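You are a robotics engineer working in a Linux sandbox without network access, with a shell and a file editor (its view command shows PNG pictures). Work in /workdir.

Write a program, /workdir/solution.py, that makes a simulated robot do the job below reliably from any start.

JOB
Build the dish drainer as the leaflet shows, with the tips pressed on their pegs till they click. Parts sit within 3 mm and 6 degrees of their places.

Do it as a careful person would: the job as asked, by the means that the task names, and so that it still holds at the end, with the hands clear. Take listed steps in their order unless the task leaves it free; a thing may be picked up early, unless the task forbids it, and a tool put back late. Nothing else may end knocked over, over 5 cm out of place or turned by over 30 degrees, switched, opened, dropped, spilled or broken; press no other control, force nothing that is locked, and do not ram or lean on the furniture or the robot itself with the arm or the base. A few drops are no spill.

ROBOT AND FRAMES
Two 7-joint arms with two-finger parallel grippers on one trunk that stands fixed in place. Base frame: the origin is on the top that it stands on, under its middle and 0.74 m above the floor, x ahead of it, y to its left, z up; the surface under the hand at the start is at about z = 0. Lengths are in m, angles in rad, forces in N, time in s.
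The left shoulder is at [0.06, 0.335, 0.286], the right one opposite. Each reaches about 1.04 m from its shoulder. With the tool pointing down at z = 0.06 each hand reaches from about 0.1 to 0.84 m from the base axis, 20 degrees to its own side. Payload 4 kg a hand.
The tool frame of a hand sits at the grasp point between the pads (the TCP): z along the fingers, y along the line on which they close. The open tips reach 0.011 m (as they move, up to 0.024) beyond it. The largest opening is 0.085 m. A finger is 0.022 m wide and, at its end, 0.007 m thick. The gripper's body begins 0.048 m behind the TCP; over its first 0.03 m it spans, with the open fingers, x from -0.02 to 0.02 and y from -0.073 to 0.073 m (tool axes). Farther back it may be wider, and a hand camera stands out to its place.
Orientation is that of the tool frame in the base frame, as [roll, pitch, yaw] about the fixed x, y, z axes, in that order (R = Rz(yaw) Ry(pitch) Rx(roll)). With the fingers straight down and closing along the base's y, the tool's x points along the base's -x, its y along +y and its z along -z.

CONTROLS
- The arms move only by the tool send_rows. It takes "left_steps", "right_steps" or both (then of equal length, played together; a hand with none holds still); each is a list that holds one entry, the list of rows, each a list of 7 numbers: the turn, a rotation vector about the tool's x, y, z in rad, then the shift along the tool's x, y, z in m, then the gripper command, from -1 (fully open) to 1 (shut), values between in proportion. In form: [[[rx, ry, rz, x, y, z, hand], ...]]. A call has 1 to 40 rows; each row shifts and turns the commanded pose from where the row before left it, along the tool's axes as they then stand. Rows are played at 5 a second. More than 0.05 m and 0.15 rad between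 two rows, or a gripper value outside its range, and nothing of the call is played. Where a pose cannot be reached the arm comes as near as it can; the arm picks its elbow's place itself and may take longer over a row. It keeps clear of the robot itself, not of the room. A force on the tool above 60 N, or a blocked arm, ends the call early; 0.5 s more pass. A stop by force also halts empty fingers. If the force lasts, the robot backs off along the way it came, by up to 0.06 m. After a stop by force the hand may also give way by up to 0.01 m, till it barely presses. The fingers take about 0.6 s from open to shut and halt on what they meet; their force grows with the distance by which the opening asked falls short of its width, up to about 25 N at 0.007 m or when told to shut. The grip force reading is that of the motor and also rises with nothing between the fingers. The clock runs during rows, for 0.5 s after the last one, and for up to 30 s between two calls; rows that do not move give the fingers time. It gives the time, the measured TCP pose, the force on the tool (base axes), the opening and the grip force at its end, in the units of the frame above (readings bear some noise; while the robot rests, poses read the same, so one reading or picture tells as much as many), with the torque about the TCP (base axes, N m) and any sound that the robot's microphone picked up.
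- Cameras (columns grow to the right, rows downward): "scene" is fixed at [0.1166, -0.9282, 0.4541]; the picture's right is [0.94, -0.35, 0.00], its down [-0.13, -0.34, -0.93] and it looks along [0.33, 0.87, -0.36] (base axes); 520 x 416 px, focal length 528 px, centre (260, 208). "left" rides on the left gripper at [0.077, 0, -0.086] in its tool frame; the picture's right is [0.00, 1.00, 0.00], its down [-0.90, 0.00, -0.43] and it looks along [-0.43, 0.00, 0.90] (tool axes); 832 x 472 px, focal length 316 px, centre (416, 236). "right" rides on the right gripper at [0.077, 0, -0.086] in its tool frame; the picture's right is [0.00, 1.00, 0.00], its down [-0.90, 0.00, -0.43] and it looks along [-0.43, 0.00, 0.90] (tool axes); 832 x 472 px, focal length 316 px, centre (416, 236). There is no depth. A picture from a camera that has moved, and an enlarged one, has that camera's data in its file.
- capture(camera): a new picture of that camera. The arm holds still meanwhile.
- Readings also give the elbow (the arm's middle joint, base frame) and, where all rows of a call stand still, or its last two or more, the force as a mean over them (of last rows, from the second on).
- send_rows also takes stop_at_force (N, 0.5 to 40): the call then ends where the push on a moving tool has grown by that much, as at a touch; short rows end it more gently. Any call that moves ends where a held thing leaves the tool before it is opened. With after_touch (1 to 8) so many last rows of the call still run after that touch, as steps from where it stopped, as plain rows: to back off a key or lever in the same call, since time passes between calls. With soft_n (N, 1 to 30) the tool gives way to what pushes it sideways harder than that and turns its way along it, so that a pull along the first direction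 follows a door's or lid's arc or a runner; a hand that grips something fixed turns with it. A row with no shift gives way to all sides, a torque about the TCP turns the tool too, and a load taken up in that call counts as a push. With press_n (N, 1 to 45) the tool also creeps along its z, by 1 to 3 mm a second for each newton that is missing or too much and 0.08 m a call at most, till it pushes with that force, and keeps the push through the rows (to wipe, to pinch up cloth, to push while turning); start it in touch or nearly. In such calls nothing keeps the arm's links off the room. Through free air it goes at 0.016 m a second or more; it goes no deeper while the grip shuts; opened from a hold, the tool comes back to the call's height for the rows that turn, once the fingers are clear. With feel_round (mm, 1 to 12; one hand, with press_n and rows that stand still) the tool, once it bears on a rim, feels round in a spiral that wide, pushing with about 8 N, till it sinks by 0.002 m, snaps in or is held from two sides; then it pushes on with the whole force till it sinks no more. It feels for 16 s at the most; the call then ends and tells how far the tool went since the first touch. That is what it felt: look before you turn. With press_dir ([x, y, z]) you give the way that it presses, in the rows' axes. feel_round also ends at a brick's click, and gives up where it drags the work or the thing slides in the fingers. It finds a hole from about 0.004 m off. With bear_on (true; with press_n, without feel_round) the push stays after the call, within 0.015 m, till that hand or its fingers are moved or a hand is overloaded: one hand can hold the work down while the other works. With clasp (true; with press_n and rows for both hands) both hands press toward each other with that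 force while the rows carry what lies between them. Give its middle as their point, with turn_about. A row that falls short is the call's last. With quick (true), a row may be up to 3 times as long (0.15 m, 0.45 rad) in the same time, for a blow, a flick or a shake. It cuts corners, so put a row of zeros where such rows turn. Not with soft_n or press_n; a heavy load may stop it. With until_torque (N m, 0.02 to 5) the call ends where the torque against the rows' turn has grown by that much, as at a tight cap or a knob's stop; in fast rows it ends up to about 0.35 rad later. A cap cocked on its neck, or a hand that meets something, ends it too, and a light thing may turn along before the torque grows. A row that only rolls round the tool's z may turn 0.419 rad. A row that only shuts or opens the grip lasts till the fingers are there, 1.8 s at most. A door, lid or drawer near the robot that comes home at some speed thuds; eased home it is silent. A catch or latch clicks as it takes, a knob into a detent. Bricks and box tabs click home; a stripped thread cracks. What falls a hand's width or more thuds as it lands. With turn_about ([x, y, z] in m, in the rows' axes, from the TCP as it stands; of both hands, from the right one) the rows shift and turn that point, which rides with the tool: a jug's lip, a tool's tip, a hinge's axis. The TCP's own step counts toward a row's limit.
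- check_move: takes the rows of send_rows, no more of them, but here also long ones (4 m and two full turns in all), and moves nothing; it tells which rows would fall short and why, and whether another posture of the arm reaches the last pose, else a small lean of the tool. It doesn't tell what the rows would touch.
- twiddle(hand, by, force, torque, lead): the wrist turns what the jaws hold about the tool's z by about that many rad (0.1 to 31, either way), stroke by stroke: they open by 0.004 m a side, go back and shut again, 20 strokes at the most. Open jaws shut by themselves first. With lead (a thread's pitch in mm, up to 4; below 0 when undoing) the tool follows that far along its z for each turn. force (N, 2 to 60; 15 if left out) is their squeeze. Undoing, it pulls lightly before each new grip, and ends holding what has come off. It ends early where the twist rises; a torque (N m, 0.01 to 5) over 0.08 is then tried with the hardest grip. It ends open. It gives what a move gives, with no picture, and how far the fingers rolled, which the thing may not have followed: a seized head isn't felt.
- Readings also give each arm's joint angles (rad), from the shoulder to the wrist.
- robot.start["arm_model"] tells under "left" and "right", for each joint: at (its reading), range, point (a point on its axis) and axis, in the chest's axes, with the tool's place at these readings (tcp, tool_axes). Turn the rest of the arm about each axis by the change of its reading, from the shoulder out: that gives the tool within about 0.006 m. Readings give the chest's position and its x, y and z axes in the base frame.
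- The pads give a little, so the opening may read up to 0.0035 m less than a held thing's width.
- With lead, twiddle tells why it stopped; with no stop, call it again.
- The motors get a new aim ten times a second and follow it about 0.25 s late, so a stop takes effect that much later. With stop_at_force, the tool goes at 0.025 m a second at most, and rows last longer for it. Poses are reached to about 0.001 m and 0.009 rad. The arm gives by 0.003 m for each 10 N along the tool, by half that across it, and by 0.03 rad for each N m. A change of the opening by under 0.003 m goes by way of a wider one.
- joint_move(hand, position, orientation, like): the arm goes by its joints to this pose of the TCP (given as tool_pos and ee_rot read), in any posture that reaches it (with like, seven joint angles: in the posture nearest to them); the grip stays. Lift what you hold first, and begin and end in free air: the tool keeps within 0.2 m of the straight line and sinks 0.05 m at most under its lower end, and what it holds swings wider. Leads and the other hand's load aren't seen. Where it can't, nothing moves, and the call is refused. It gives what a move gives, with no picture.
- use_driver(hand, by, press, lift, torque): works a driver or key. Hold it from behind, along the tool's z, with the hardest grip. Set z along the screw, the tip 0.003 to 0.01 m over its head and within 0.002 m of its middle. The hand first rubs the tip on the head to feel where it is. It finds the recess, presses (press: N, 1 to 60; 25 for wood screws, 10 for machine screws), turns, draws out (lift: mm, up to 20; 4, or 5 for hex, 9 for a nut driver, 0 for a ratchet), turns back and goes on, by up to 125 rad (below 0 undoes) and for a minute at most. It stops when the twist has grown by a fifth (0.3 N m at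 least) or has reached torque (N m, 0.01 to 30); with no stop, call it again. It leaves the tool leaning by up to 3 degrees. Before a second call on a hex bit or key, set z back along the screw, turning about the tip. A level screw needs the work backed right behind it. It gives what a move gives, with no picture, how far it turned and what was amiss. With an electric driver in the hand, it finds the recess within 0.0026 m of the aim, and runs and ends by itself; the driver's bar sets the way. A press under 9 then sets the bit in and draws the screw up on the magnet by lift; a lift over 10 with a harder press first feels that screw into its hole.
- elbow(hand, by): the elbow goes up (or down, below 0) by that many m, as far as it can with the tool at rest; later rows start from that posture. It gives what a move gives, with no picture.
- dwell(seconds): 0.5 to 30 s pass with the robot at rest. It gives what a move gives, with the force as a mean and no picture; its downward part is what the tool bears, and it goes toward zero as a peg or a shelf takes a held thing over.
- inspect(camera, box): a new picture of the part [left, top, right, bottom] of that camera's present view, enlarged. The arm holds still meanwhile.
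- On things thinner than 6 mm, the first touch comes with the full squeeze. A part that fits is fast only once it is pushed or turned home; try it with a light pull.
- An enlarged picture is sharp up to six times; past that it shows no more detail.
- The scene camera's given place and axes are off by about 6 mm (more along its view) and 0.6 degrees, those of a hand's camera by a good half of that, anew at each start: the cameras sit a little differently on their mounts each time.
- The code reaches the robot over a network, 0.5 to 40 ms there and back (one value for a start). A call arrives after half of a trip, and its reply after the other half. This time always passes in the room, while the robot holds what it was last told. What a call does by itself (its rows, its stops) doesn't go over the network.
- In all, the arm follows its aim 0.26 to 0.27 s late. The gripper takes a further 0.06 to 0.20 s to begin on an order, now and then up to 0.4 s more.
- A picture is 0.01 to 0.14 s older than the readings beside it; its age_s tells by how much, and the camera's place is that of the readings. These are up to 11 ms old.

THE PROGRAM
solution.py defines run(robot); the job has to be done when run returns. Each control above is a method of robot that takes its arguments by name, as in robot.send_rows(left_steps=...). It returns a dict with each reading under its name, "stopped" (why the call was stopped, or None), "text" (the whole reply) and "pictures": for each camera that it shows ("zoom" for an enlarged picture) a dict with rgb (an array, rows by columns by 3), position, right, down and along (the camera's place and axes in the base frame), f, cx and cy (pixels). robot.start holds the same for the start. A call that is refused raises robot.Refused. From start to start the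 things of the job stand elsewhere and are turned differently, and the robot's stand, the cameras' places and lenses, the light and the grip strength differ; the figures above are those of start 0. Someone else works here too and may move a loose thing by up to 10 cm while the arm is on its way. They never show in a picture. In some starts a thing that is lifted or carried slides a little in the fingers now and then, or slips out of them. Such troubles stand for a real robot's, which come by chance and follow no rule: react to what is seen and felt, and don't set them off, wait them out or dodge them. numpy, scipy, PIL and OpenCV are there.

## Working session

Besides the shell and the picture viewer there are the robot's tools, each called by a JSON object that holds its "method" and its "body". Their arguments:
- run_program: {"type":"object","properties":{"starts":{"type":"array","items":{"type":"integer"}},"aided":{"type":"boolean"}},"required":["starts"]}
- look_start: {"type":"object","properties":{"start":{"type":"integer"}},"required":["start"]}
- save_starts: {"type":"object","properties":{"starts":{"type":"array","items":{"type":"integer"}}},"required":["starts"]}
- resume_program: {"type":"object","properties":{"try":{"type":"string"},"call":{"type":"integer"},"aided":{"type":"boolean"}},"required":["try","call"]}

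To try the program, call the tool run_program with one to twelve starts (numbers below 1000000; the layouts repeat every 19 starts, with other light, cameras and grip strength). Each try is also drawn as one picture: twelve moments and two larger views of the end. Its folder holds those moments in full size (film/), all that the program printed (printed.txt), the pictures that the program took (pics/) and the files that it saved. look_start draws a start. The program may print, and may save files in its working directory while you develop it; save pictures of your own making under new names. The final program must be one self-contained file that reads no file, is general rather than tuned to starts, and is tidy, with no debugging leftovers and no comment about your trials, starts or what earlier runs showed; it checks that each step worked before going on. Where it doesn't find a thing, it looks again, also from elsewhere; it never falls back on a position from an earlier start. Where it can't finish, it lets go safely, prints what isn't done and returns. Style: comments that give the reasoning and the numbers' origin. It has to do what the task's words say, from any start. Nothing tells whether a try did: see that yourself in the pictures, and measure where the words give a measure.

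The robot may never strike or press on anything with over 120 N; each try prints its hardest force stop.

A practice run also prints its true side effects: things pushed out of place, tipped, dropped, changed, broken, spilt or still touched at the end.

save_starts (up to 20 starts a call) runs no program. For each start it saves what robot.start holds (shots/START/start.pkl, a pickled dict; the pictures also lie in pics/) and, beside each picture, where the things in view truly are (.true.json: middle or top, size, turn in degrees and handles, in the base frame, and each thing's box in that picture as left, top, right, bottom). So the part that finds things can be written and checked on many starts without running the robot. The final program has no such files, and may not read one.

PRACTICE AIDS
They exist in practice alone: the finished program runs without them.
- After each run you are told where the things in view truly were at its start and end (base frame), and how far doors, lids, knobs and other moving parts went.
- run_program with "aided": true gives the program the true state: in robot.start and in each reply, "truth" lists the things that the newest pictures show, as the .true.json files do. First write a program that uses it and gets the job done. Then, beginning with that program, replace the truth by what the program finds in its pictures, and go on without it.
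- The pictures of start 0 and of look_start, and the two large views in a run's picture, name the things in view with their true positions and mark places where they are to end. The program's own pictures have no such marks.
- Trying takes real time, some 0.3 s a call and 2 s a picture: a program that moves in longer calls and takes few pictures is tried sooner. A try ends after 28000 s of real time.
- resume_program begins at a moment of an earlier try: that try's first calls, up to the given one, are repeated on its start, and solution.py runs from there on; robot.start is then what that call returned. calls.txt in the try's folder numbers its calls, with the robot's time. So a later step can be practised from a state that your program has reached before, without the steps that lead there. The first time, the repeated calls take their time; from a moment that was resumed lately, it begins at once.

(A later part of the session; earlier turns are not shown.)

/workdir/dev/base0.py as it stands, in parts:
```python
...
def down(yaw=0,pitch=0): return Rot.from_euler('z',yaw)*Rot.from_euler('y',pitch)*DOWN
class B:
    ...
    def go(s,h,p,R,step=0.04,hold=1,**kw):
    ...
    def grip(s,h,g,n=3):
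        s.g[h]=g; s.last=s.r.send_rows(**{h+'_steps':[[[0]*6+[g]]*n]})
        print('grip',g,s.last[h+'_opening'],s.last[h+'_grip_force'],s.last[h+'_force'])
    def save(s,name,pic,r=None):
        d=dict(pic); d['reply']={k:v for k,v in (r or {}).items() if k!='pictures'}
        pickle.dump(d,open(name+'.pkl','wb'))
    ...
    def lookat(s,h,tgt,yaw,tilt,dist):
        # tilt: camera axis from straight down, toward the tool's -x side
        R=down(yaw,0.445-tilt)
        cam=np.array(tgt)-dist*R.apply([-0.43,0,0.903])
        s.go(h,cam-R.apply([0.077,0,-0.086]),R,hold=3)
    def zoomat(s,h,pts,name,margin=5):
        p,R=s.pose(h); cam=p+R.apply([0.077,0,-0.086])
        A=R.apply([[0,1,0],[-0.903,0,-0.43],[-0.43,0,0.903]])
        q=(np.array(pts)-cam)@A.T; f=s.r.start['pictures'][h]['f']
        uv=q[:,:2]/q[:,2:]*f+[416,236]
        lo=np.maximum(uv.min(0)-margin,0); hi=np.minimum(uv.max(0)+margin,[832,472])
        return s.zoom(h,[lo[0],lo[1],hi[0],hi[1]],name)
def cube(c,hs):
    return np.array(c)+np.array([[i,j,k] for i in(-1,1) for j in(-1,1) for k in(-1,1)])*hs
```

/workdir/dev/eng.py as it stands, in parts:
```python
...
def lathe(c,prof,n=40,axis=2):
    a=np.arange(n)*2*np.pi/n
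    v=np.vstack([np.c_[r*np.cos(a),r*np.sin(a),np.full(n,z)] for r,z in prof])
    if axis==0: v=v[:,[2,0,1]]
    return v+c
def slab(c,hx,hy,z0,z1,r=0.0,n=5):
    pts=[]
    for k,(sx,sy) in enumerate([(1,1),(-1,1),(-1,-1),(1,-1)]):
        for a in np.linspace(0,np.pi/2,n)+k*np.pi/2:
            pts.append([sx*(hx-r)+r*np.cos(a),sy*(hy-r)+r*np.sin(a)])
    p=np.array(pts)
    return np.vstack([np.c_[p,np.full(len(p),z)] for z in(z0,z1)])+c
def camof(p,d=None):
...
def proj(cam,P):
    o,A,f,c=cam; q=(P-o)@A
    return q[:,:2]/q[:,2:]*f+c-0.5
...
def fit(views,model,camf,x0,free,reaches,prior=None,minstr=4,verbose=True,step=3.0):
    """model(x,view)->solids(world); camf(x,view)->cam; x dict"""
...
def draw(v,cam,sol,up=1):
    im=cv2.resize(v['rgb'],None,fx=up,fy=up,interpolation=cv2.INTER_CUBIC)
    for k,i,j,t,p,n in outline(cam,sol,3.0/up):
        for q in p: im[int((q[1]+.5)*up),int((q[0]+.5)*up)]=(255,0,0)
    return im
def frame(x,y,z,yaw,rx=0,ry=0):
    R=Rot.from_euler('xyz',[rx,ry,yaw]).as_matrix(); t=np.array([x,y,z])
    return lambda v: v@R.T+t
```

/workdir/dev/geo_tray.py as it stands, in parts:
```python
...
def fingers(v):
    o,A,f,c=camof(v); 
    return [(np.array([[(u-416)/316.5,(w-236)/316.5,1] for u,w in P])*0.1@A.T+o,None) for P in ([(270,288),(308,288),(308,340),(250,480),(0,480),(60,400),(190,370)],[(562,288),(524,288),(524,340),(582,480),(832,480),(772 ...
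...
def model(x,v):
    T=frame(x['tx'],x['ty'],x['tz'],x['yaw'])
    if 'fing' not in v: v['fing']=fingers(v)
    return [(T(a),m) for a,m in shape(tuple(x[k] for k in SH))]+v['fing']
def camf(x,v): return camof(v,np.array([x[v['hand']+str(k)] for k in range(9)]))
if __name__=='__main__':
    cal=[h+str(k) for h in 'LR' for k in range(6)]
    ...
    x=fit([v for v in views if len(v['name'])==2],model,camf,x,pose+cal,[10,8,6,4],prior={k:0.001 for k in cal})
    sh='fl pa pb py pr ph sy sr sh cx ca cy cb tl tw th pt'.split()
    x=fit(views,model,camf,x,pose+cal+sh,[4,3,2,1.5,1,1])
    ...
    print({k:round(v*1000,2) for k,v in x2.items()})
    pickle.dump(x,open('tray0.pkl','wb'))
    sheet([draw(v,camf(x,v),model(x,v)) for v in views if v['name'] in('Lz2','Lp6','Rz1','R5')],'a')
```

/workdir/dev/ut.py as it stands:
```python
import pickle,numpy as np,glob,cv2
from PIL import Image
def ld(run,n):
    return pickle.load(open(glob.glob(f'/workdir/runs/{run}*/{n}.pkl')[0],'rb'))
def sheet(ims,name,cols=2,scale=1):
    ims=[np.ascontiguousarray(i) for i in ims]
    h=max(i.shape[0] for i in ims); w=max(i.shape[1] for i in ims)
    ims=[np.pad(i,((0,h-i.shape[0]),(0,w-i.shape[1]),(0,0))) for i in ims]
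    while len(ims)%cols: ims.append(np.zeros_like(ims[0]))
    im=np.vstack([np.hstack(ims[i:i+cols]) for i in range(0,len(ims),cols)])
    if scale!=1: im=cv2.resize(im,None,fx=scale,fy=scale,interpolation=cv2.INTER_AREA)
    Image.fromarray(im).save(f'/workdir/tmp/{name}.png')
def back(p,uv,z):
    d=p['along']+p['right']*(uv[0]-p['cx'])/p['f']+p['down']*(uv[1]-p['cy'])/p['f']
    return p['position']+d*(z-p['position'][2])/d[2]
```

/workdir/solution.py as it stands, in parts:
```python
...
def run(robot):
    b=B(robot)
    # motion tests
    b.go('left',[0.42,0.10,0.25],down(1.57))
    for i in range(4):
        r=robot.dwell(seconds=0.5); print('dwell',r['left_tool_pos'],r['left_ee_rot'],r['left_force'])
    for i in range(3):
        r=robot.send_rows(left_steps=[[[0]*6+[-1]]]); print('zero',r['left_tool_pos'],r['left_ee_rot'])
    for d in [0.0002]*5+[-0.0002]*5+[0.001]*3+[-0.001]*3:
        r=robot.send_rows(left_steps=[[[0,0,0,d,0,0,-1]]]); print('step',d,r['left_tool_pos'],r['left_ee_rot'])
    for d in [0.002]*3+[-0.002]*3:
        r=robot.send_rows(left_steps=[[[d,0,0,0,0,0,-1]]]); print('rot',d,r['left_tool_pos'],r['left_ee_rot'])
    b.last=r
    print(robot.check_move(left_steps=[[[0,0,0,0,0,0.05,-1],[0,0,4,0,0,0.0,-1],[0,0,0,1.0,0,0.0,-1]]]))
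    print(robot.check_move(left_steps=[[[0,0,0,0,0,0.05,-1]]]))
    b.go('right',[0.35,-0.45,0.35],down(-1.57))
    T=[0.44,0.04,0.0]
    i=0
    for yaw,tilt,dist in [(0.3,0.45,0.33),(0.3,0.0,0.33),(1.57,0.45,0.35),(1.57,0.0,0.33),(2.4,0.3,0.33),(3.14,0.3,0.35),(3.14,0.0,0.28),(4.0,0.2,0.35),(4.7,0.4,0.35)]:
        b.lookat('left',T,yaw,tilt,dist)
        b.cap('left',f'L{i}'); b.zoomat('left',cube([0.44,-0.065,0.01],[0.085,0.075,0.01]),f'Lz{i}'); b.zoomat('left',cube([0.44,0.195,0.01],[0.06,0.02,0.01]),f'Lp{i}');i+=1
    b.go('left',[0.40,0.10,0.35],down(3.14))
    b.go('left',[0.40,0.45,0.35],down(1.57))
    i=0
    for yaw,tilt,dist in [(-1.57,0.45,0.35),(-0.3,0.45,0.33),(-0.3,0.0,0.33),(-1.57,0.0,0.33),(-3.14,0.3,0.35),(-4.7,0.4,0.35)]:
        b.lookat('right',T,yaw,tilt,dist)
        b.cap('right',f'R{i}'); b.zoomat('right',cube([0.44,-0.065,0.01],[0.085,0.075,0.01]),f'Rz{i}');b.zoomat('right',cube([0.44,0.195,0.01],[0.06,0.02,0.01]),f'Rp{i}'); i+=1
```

View /workdir/tmp/a.png

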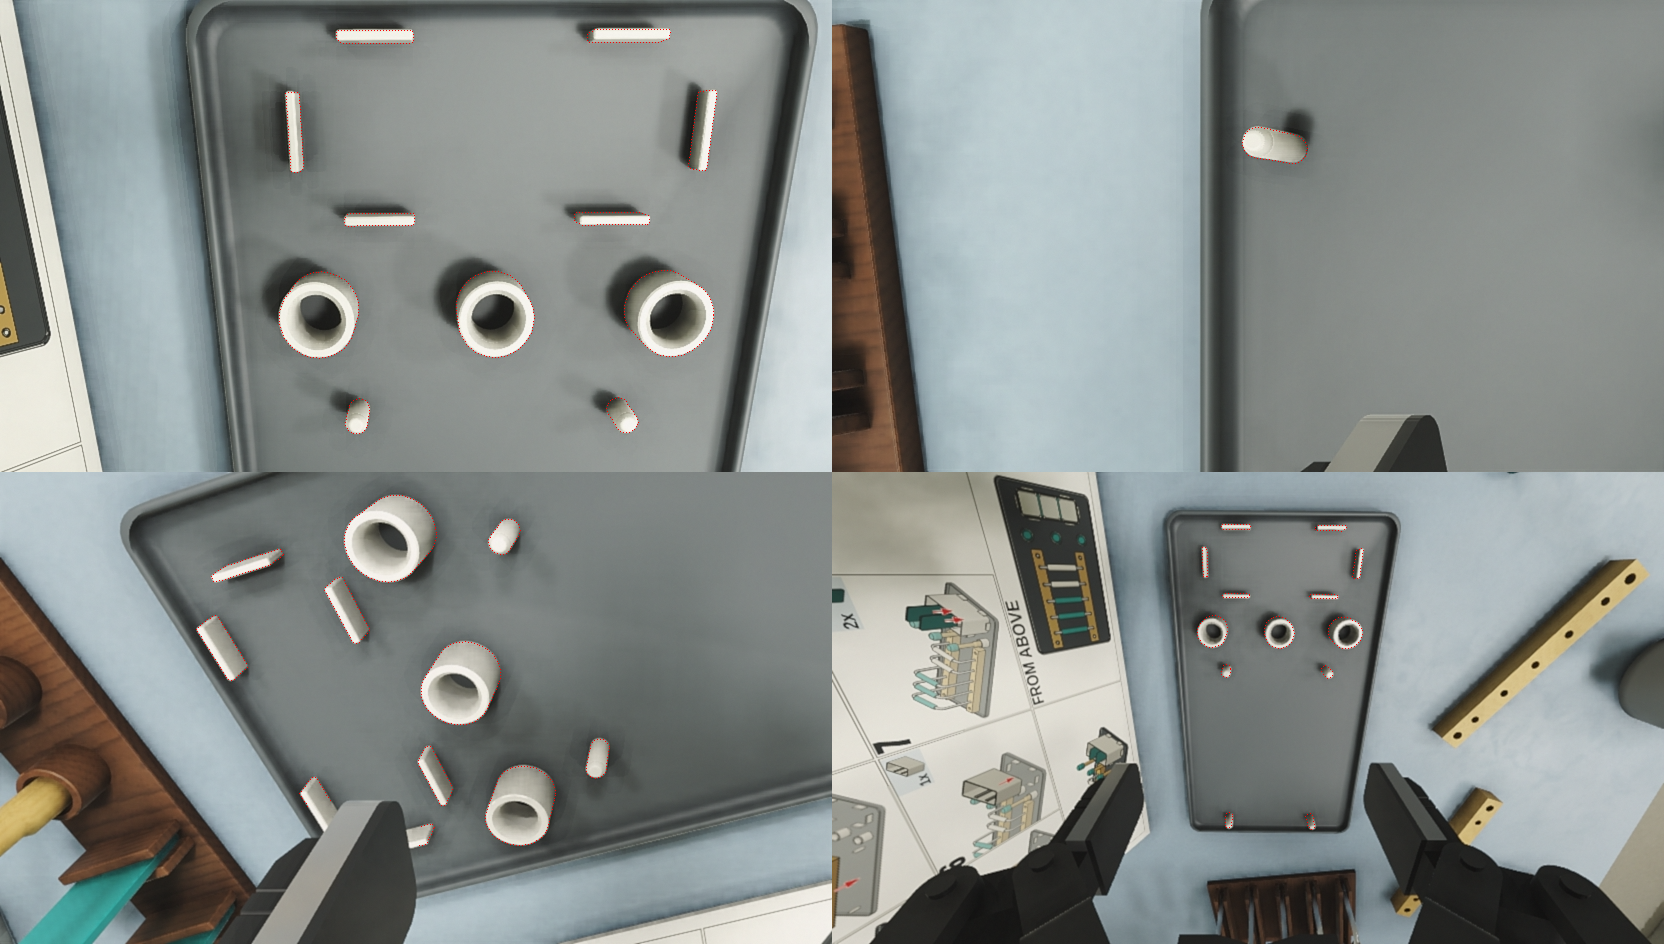

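```bash
cd /workdir/dev; cat > geo_tray2.py <<'E'
from geo_tray import *
import eng
x=pickle.load(open('tray0.pkl','rb'))
cal=[h+str(k) for h in 'LR' for k in range(7)]
pose=['tx','ty','yaw']
sh='fl pa pb py pr ph sy sr sh cx ca cy cb tl tw th pt'.split()
def rep(x):
    print(' '.join(f'{k}={v*1000:.2f}' for k,v in x.items()))
    print(' '.join(f"{v['name']}:{np.median(abs(v['res'])):.2f}" for v in views if len(v['res'])))
x=fit(views,model,camf,x,pose+cal+sh,[2,1.5,1,1,1],verbose=False); rep(x)
pickle.dump(x,open('tray1.pkl','wb'))
# per-place residual pose
for h,N in(('L',9),('R',6)):
  for i in range(N):
    vs=[v for v in views if v['hand']==h and v['name'][-1]==str(i)]
    y=fit(vs,model,camf,x,['tx','ty','tz','yaw'],[1.5,1],verbose=False)
    print(h,i,[round((y[k]-x[k])*1000,2) for k in('tx','ty','tz','yaw')],[np.median(abs(v['res'])).round(2) for v in vs if len(v['res'])])
E
python3 geo_tray2.py | sed 's/np.float64//g'
```

```text
tx=414.40 ty=30.25 tz=0.00 yaw=-1569.94 fl=9.00 pa=-153.30 pb=37.03 py=50.16 pr=4.03 ph=26.05 pt=28.96 sx=76.00 sy=62.07 sr=13.09 sh=29.70 cx=135.10 ca=27.56 cy=40.04 cb=67.58 tl=11.87 tw=1.41 th=19.87 hx=180.00 hy=100.00 rim=10.00 rr=15.00 prt=2.00 L0=-0.76 L1=0.22 L2=6.63 L3=2.25 L4=-3.27 L5=-0.07 L6=-5.17 L7=0.00 L8=0.00 R0=-1.44 R1=-1.21 R2=-0.47 R3=-2.30 R4=-4.12 R5=-0.44 R6=2.96 R7=0.00 R8=0.00
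L0:0.22 Lz0:0.40 Lp0:1.76 L1:0.24 Lz1:0.44 L2:0.22 Lz2:0.28 Lp2:0.39 L3:0.19 Lz3:0.39 Lp3:0.36 L4:0.42 Lz4:0.42 Lp4:0.35 L5:0.19 Lz5:0.32 Lp5:0.68 L6:0.12 Lz6:0.37 Lp6:0.72 L7:0.14 Lz7:0.29 Lp7:0.95 L8:0.22 Lz8:0.25 Lp8:0.99 R0:0.35 Rz0:0.40 Rp0:1.84 R1:0.25 Rz1:0.22 Rp1:1.06 R2:0.27 Rz2:0.21 Rp2:2.25 R3:0.29 Rz3:0.27 Rp3:3.92 R4:0.46 Rz4:0.57 Rp4:3.28 R5:0.37 Rz5:0.58 Rp5:4.88
L 0 [(0.37), (0.09), (-0.08), (-0.79)] [(0.13), (0.14), (0.64)]
L 1 [(0.28), (-0.02), (0.18), (-0.03)] [(0.17), (0.16)]
L 2 [(0.06), (-0.1), (0.06), (0.07)] [(0.2), (0.22), (0.19)]
L 3 [(-0.01), (0.1), (-0.05), (-0.51)] [(0.24), (0.24), (0.21)]
L 4 [(-0.0), (-0.12), (0.39), (-0.45)] [(0.22), (0.18), (0.29)]
L 5 [(0.18), (0.1), (0.16), (0.15)] [(0.21), (0.17), (0.15)]
L 6 [(0.2), (0.02), (0.05), (-0.12)] [(0.12), (0.16), (0.12)]
L 7 [(0.21), (0.05), (-0.02), (-0.38)] [(0.17), (0.14), (0.14)]
L 8 [(0.02), (-0.2), (-0.22), (-0.27)] [(0.22), (0.23), (0.25)]
R 0 [(-0.26), (-0.06), (-0.18), (1.94)] [(0.3), (0.31), (0.32)]
R 1 [(-0.19), (-0.11), (-0.26), (1.76)] [(0.21), (0.15), (0.3)]
R 2 [(-0.32), (-0.02), (-0.18), (2.28)] [(0.2), (0.13), (0.24)]
R 3 [(-0.31), (-0.12), (-0.23), (2.14)] [(0.25), (0.22), (0.15)]
R 4 [(-0.5), (-0.4), (-0.26), (2.23)] [(0.26), (0.21), (0.19)]
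R 5 [(-0.44), (0.13), (-0.02), (2.36)] [(0.17), (0.27), (0.15)]
```

```bash
cd /workdir; cat dev/base0.py - > solution.py <<'E'
def run(robot):
    b=B(robot)
    b.go('right',[0.35,-0.40,0.35],down(-1.57))
    H=[0.39,0.364,0.06]
    for i,(yaw,tilt,dist) in enumerate([(0.5,0.9,0.33),(0.5,0.2,0.33),(1.57,0.1,0.33),(2.6,0.3,0.33),(3.5,0.3,0.33),(4.7,0.8,0.33)]):
        b.lookat('left',H,yaw,tilt,dist); b.zoomat('left',cube(H,[0.095,0.065,0.06]),f'hoop{i}')
    b.go('left',[0.35,0.25,0.30],down(3.14))
    Rl=[0.187,0.247,0.011]
    for i,(yaw,tilt,dist) in enumerate([(3.14,0.6,0.25),(2.8,0.1,0.22),(4.2,0.5,0.25),(1.8,0.3,0.25)]):
        b.lookat('left',Rl,yaw,tilt,dist); b.zoomat('left',cube(Rl,[0.045,0.105,0.011]),f'rail{i}')
    b.go('left',[0.35,0.25,0.30],down(1.57))
    P=[0.41,-0.229,0.055]
    for i,(yaw,tilt,dist) in enumerate([(-1.57,0.9,0.3),(-1.0,0.2,0.3),(-2.4,0.5,0.3),(-4.7,0.9,0.3)]):
        b.lookat('right',P,yaw,tilt,dist); b.zoomat('right',cube(P,[0.10,0.025,0.055]),f'peg{i}')
    C=[0.508,-0.365,0.04]
    for i,(yaw,tilt,dist) in enumerate([(-4.4,0.5,0.28),(-3.4,0.0,0.26),(-1.9,0.0,0.24),(-1.9,0.4,0.26),(-0.8,0.7,0.28)]):
        b.lookat('right',C,yaw,tilt,dist); b.zoomat('right',cube(C,[0.06,0.04,0.04]),f'cup{i}')
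        b.zoomat('right',cube([0.362,-0.365,0.01],[0.02,0.02,0.02]),f'tip{i}')
    b.go('right',[0.35,-0.35,0.3],down(-1.57))
    b.go('left',[0.38,0.15,0.22],down(1.5708))
    b.go('right',[0.35,-0.35,0.3],down(-4.2))
    b.lookat('right',[0.38,0.15,0.27],-4.712,1.35,0.36)
    for i,g in enumerate([-1,-0.5,-0.2,0.2,0.5,0.75,1]):
        b.grip('left',g)
        b.zoomat('right',cube([0.38,0.15,0.29],[0.08,0.0,0.10]),f'grip{i}')
        r=robot.capture(camera='left'); b.save(f'fing{i}',r['pictures']['left'],b.last)
    b.go('left',[0.38,0.15,0.22],down(3.1416))
    b.zoomat('right',cube([0.38,0.15,0.33],[0.12,0.0,0.14]),f'gripside'); b.save('gripside_r',{},b.last)
E
```

```text
(no output)
```

{"method": "run_program", "body": {"starts": [0]}}

```text
start 0: the program ran to its end; ended at 92 s after 73 calls; force stops 0; side effects: none; picture: runs/006_start0/film.png
truly, at the start (base frame, m): drainer rail middle [0.187, 0.247, 0.011], turned 71.0 degrees; drainer rail middle [0.166, -0.017, 0.011], turned -125.0 degrees; tall plate hoop middle [0.43, 0.369, 0.064], turned -83.0 degrees; tall plate hoop middle [0.389, 0.364, 0.064], turned -83.0 degrees; tall plate hoop middle [0.472, 0.374, 0.064], turned -83.0 degrees; low plate hoop middle [0.346, 0.358, 0.046], turned -83.0 degrees; low plate hoop middle [0.304, 0.353, 0.046], turned -83.0 degrees; glass peg middle [0.32, -0.233, 0.058], turned 93.0 degrees; glass peg middle [0.364, -0.231, 0.058], turned 93.0 degrees; glass peg middle [0.409, -0.229, 0.058], turned 93.0 degrees; cutlery cup middle [0.508, -0.365, 0.04], turned -109.0 degrees; cup divider middle [0.455, -0.227, 0.054], turned -87.0 degrees; cup divider middle [0.499, -0.224, 0.054], turned -87.0 degrees; peg tip middle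 [0.17, -0.348, 0.01], turned 57.0 degrees; peg tip middle [0.224, -0.186, 0.01], turned 172.0 degrees; peg tip middle [0.362, -0.365, 0.01], turned 87.0 degrees
truly, at the end (base frame, m): drainer rail middle [0.187, 0.247, 0.011], turned 71.0 degrees; drainer rail middle [0.166, -0.017, 0.011], turned -125.0 degrees; tall plate hoop middle [0.43, 0.369, 0.064], turned -83.0 degrees; tall plate hoop middle [0.389, 0.364, 0.064], turned -83.0 degrees; tall plate hoop middle [0.472, 0.374, 0.064], turned -83.0 degrees; low plate hoop middle [0.346, 0.358, 0.046], turned -83.0 degrees; low plate hoop middle [0.304, 0.353, 0.046], turned -83.0 degrees; glass peg middle [0.32, -0.233, 0.058], turned 93.0 degrees; glass peg middle [0.364, -0.231, 0.058], turned 93.0 degrees; glass peg middle [0.409, -0.229, 0.058], turned 93.0 degrees; cutlery cup middle [0.508, -0.365, 0.04], turned -109.0 degrees; cup divider middle [0.455, -0.227, 0.054], turned -87.0 degrees; cup divider middle [0.499, -0.224, 0.054], turned -87.0 degrees; peg tip middle [0.17, -0.348, 0.01], turned 57.0 degrees; peg tip middle [0.224, -0.186, 0.01], turned 172.0 degrees; peg tip middle [0.362, -0.365, 0.01], turned 87.0 degrees
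o right [ 0.4099 -0.101   0.1982] err mm [ 0.  -0.2  0.7] rot [ 0.005   0.0014 -0.0003] None [0.4, 0.5, -0.7] [0.414, 0.689, -0.667, 1.492, 0.623, 1.538, 0.36]
go right [ 0.407  -0.2243  0.247 ] err mm [1.  1.  0.3] rot [-0.0004 -0.0067 -0.0019] None [0.9, -0.2, 0.5] [-0.693, 0.525, -1.194, 1.759, 0.264, 1.208, 1.588]
go right [ 0.4558 -0.1871  0.2368] err mm [-0.7 -0.3 -1.4] rot [-0.0011  0.0003  0.0034] None [-0.4, -0.4, 0.4] [-0.08, 0.447, -0.641, 1.625, 0.291, 1.22, 0.117]
go right [ 0.4116 -0.357   0.1982] err mm [ 0.6  1.1 -0.2] rot [ 0.002   0.0032 -0.    ] None [0.2, 0.3, 0.0] [-0.539, 0.372, -0.143, 1.904, -0.408, 1.101, -0.927]
go right [ 0.5241 -0.415   0.2042] err mm [-0.5  0.4 -0.1] rot [-0.0052 -0.     -0.0055] None [0.4, -0.7, -0.8] [-0.279, 0.499, -0.105, 1.546, 0.007, 1.124, -1.079]
go right [ 0.4765 -0.3567  0.1893] err mm [ 0.8 -1.4  0.9] rot [0.0022 0.0025 0.0041] None [0.0, -0.6, -0.2] [-0.162, 0.187, -0.201, 2.208, 0.457, 0.356, -0.679]
go right [ 0.4975 -0.3959  0.1693] err mm [-1.4 -0.4 -0.9] rot [ 0.0024  0.0007 -0.0019] None [-0.2, 0.2, 0.3] [-1.168, 0.89, -1.257, 1.766, 0.492, 0.953, 1.082]
go right [ 0.5171 -0.3384  0.1902] err mm [0.2 1.1 0.2] rot [-0.004  -0.0024  0.0013] None [-0.3, 0.1, 0.2] [-0.674, 0.695, -1.054, 1.642, 0.616, 1.157, 0.723]
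go right [ 0.4494 -0.3047  0.1905] err mm [-0.2 -1.3  0.9] rot [-0.0032 -0.001   0.    ] None [0.4, 0.4, 0.7] [-0.646, 0.579, -1.278, 1.995, 0.929, 1.121, 1.281]
go right [ 0.35 -0.35  0.3 ] err mm [-0.5  0.1 -0.2] rot [0.005  0.0016 0.0044] None [-0.1, 1.0, 0.3] [-1.421, 0.358, -1.703, 1.878, 0.361, 1.33, 1.194]
go left [0.38 0.15 0.22] err mm [ 1.   0.6 -1. ] rot [ 0.002   0.0006 -0.0002] None [-0.3, -0.2, -0.3] [-0.225, 0.407, -0.99, 1.861, 0.387, 1.082, 0.656]
go right [ 0.35 -0.35  0.3 ] err mm [-0.1  0.5  0.2] rot [-0.0018 -0.0029 -0.0066] None [-1.0, -0.2, 0.1] [-1.302, 0.009, -1.216, 1.881, 0.012, 1.255, -0.983]
go right [ 0.3801 -0.0861  0.3565] err mm [-1.5  0.3 -0.3] rot [-0.003   0.0066  0.0027] None [0.2, -0.6, 0.5] [-1.031, 0.384, -1.344, 1.95, -0.623, 0.948, -1.485]
grip -1 0.0853 0.1 [-1.1, -0.3, -0.4]
grip -0.5 0.0643 0.0 [0.7, -0.7, -0.6]
grip -0.2 0.051 0.1 [0.4, 0.1, 0.2]
grip 0.2 0.0346 0.1 [0.2, 0.7, -0.7]
grip 0.5 0.0212 0.2 [-0.8, 0.1, -0.5]
grip 0.75 0.0103 0.0 [-0.3, 0.1, -0.3]
grip 1 0.0 19.1 [-0.7, 0.2, 0.5]
go left [0.38 0.15 0.22] err mm [ 0.1  0.  -0.1] rot [ 0.0016 -0.002   0.002 ] None [-0.1, -0.4, 0.3] [0.056, 0.291, -0.574, 1.871, 0.187, 1.03, -0.707]
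```

```bash
cd /workdir/dev; grep grip ../runs/006*/printed.txt; python3 -c "
from ut import *
sheet([ld('006',n)['rgb'] for n in ['hoop0','hoop5','rail1','peg0','cup2','cup3']],'a')
sheet([ld('006',n)['rgb'][:,180:650] for n in ['grip0','grip2','grip4','grip6','gripside','tip4']],'b',3)
"
```

```text
grip -1 0.0853 0.1 [-1.1, -0.3, -0.4]
grip -0.5 0.0643 0.0 [0.7, -0.7, -0.6]
grip -0.2 0.051 0.1 [0.4, 0.1, 0.2]
grip 0.2 0.0346 0.1 [0.2, 0.7, -0.7]
grip 0.5 0.0212 0.2 [-0.8, 0.1, -0.5]
grip 0.75 0.0103 0.0 [-0.3, 0.1, -0.3]
grip 1 0.0 19.1 [-0.7, 0.2, 0.5]
```

View /workdir/tmp/a.png

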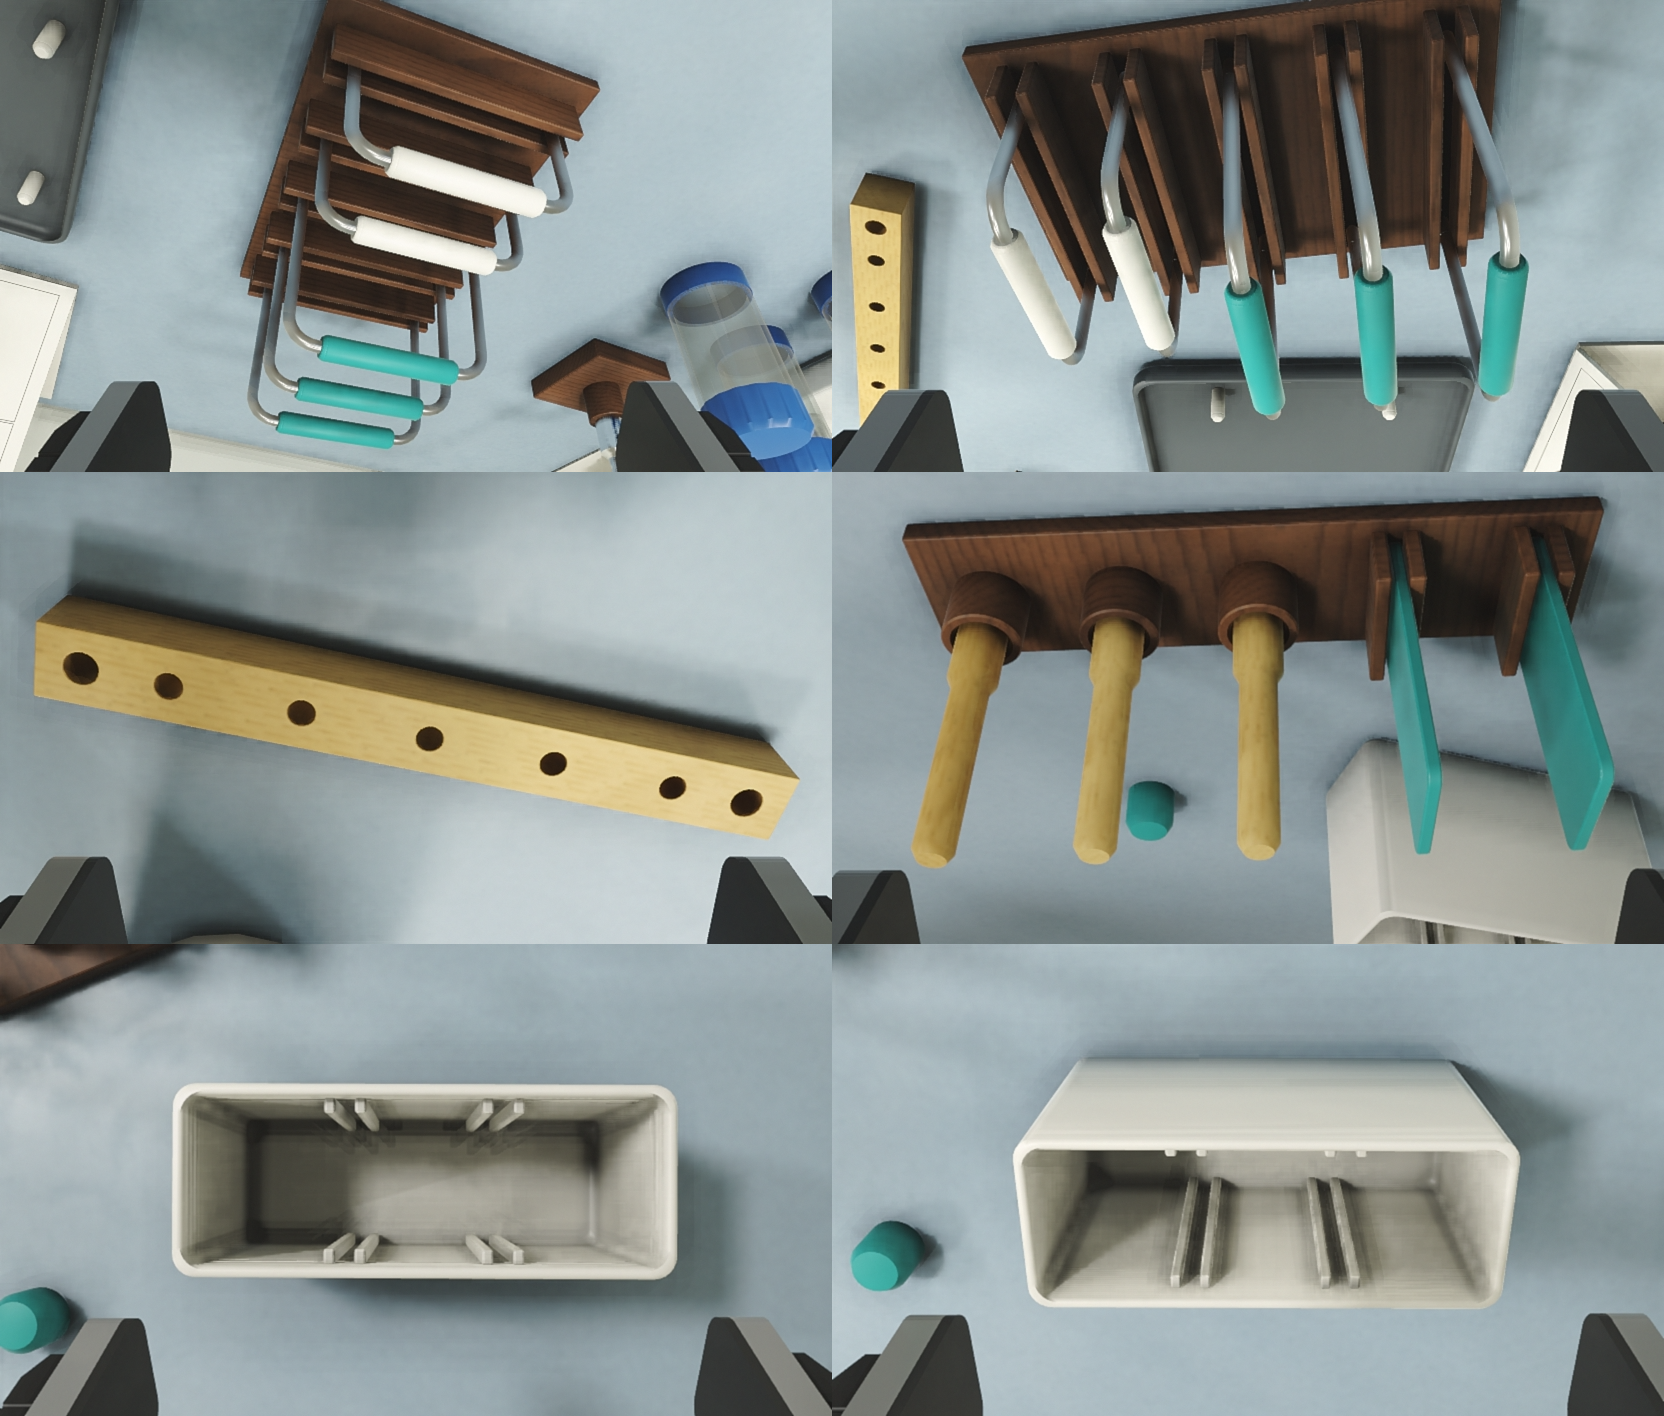

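View /workdir/tmp/b.png

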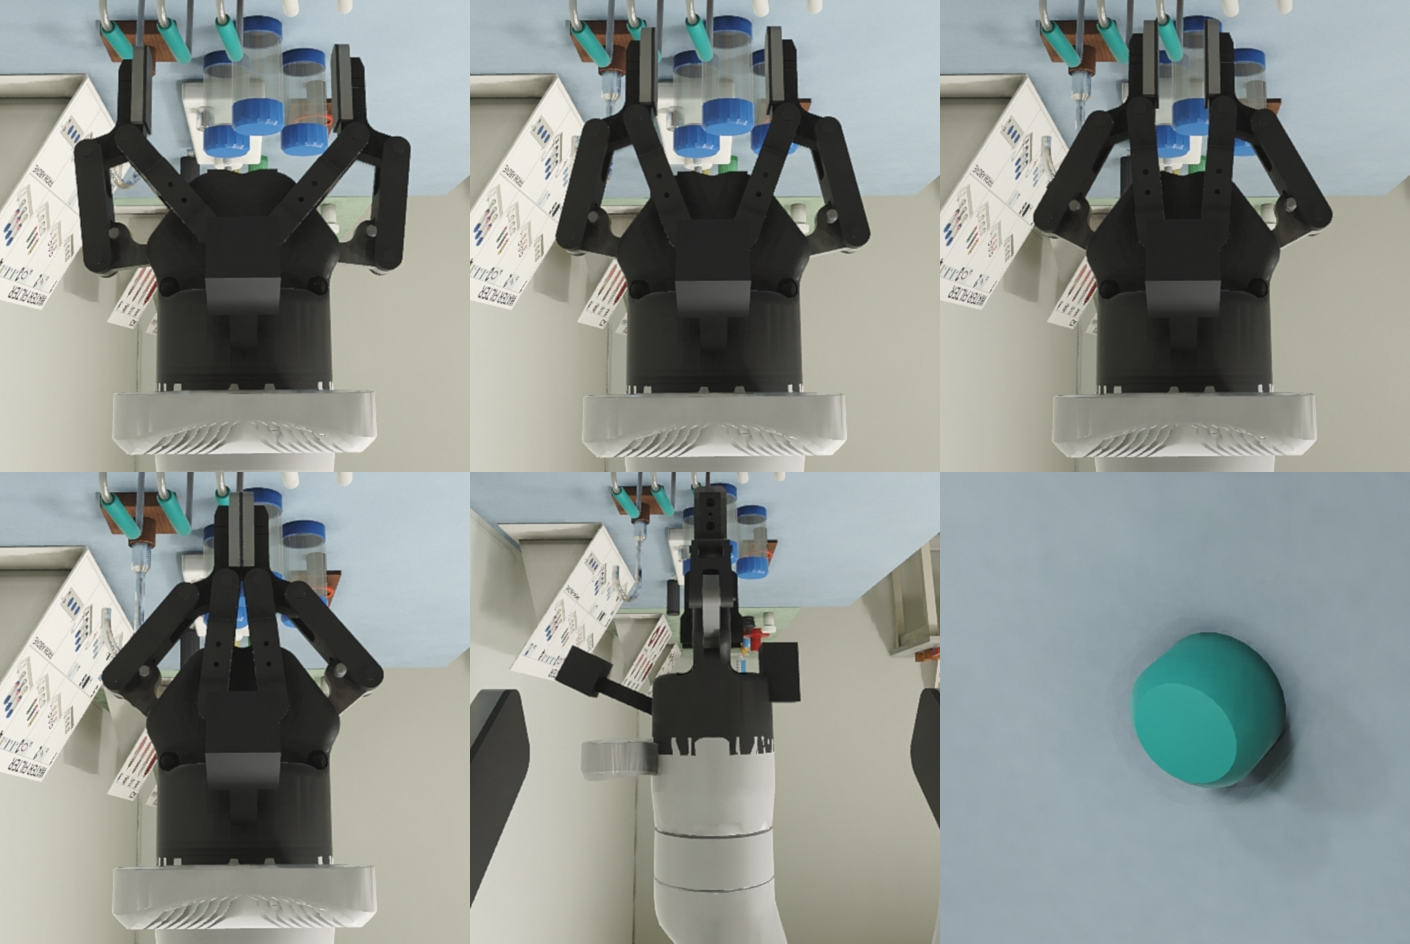

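```bash
cd /workdir/dev; cat > geo_parts.py <<'E'
from eng import *; from ut import *
from geo_tray import fingers
cal=pickle.load(open('tray1.pkl','rb'))
def camf(x,v): return camof(v,np.array([cal[v['hand']+str(k)] for k in range(9)]))
def get(n,N,h):
    vs=[ld('006',f'{n}{i}') for i in range(N)]
    for v in vs: v['hand']=h; v['fing']=fingers(v)
    return vs
def rep(n,x,vs): print(n,' '.join(f'{k}={v*1000:.2f}' for k,v in x.items()),[float(np.median(abs(v['res'])).round(2)) for v in vs if len(v['res'])])
ims=[]
def go(name,vs,model,x,pose,show=(0,)):
    x=fit(vs,model,camf,x,pose,[4,3,2],verbose=False)
    x=fit(vs,model,camf,x,[k for k in x if not k.startswith('_')],[2,1.5,1,1],verbose=False,prior={k:0.01 for k in x if not k.startswith('_')}); rep(name,x,vs)
    for i in show: ims.append(draw(vs[i],camf(x,vs[i]),model(x,vs[i])))
    return x
if __name__=='__main__':
    def rail(x,v):
        T=frame(x['x'],x['y'],0,x['yaw'])
        S=[(slab([0,0,0],x['l'],x['w'],x['z0'],x['h'],0.0003,2),'wood')]
        for k in(-2,-1,0,1,2): S.append((lathe([k*x['p'],0,0],[(x['r'],x['h'])],32),'hole'))
        for k in(-1,1): S.append((lathe([k*x['e'],0,0],[(x['re'],x['h'])],32),'hole'))
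        return [(T(a),m) for a,m in S]+v['fing']
    go('rail',get('rail',4,'L'),rail,dict(x=.187,y=.247,yaw=np.radians(71),l=.107,w=.011,z0=0,h=.022,p=.036,r=.004,e=.095,re=.005),['x','y','yaw'])
    def tip(x,v):
        return [(lathe([x['x'],x['y'],0],[(x['r'],x['z0']),(x['r'],x['h1']),(x['r2'],x['h'])],48),'teal')]
    go('tip',get('tip',5,'R'),tip,dict(x=.362,y=-.365,z0=0,r=.0105,h1=.015,r2=.007,h=.0205),['x','y'],(4,))
    def peg(x,v):
        S=[]
        for k in range(3):
            T=frame(x[f'x{k}'],x[f'y{k}'],0.008,0,x[f'a{k}'],x[f'b{k}'])
            S+=[(T(lathe([0,0,0],[(x['r0'],0.022),(x['r0'],x['h0']),(x['r'],x['h1'])])),'wood'),(T(lathe([0,0,0],[(x['r'],0.03),(x['r'],x['h2']),(x['r2'],x['h'])])),'wood')]
            S+=[(T(lathe([0,0,0],[(0.0125,0),(0.0125,0.023)])),None)]
        for k in (3,4):
            T=frame(x[f'x{k}'],x[f'y{k}'],0.008,x[f'yaw{k}'],x[f'a{k}'],0)
            S+=[(T(slab([0,0,0],x['dw'],x['dh']/2,-x['dt'],x['dt'],x['dr'])[:,[0,2,1]]+[0,0,x['dh']/2]),'teal'),(T(slab([0,0,0],0.024,0.008,0,0.023)),None)]
        return S+v['fing']
    x=dict(r0=.008,h0=.034,h1=.038,r=.0065,h2=.097,r2=.004,h=.1,dw=.021,dh=.092,dt=.002,dr=.005)
    for k,c in enumerate([(0.32,-0.233),(0.364,-0.231),(0.409,-0.229),(0.4535,-0.227),(0.4975,-0.224)]):
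        x.update({f'x{k}':c[0],f'y{k}':c[1],f'a{k}':0}); x.update({f'b{k}':0} if k<3 else {f'yaw{k}':np.radians(-87)})
    go('peg',get('peg',4,'R'),peg,x,[k for k in x if k[-1].isdigit() and k[0] in 'xyab'])
    def cup(x,v):
        T=frame(x['x'],x['y'],0,x['yaw'])
        return [(T(slab([0,0,0],x['w'],x['l'],x['z0'],x['h'],x['r'])),'cup')]+v['fing']
    x=go('cup',get('cup',5,'R'),cup,dict(x=.508,y=-.365,yaw=np.radians(-109),w=.025,l=.065,z0=0,h=.08,r=.006),['x','y','yaw'],(3,))
    # rectified cup top
    def rect(v,O,ex,ey,hx,hy,s=8):
        g=np.stack(np.meshgrid(np.arange(-hx*s,hx*s+1),np.arange(-hy*s,hy*s+1)),-1)/s/1000
        P=O+g[...,:1]*ex+g[...,1:]*ey; uv=proj(camf(0,v),P.reshape(-1,3)).reshape(g.shape).astype(np.float32)
        im=cv2.remap(v['rgb'],uv[...,0],uv[...,1],cv2.INTER_CUBIC)
        for k in range(-(hx//10)*10,hx+1,10): im[::3,(k+hx)*s]=(255,0,0); cv2.putText(im,str(k),((k+hx)*s+2,12),0,0.4,(255,255,0))
        for k in range(-(hy//10)*10,hy+1,10): im[(k+hy)*s,::3]=(255,0,0); cv2.putText(im,str(k),(2,(k+hy)*s-2),0,0.4,(255,255,0))
        return im
    c,s=np.cos(x['yaw']),np.sin(x['yaw']); vs=get('cup',5,'R')
    ims.append(rect(vs[2],np.array([x['x'],x['y'],0.072]),np.array([-s,c,0]),np.array([c,s,0]),40,23,10))
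    ims.append(rect(vs[3],np.array([x['x'],x['y'],0.06])+0.0195*np.array([c,s,0]),np.array([-s,c,0]),np.array([0,0,-1]),40,23,10))
    sheet(ims,'a')
    ims=[]
    for n,rn in [('grip0','fing0'),('grip2','fing2'),('grip4','fing4'),('grip6','fing6'),('gripside','gripside_r')]:
        v=ld('006',n); v['hand']='R'; r=ld('006',rn)['reply']; R=Rot.from_euler('xyz',r['left_ee_rot']).as_matrix()
        O=np.array(r['left_tool_pos'])+R[:,2]*-0.05
        ims.append(rect(v,O+R[:,0]*0.011,R[:,1],-R[:,2],80,80,3) if n!='gripside' else rect(v,O-R[:,2]*0.05,R[:,0],-R[:,2],110,120,2))
    sheet(ims,'b',3)
E
python3 geo_parts.py
```

```text
rail x=186.61 y=247.52 yaw=1245.88 l=106.93 w=10.83 z0=0.38 h=22.14 p=36.00 r=3.86 e=95.00 re=4.64 [0.08, 0.11, 0.3, 0.17]
tip x=360.86 y=-365.39 z0=-0.28 r=10.44 h1=14.91 r2=8.12 h=19.34 [0.28, 0.31, 2.23, 0.33, 0.72]
peg r0=7.88 h0=35.95 h1=40.24 r=5.91 h2=96.88 r2=4.14 h=100.10 dw=20.83 dh=91.45 dt=1.74 dr=3.98 x0=318.57 y0=-233.27 a0=1.24 b0=-0.48 x1=363.50 y1=-231.39 a1=-5.10 b1=1.36 x2=408.36 y2=-228.54 a2=-2.08 b2=3.78 x3=452.13 y3=-225.92 a3=-34.02 yaw3=-1519.32 x4=496.34 y4=-223.77 a4=-30.87 yaw4=-1521.07 [0.3, 0.29, 0.36, 0.35]
cup x=506.79 y=-364.34 yaw=-1906.05 w=25.09 l=65.32 z0=2.86 h=78.85 r=6.09 [0.6, 0.36, 1.03, 0.33, 0.26]
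```

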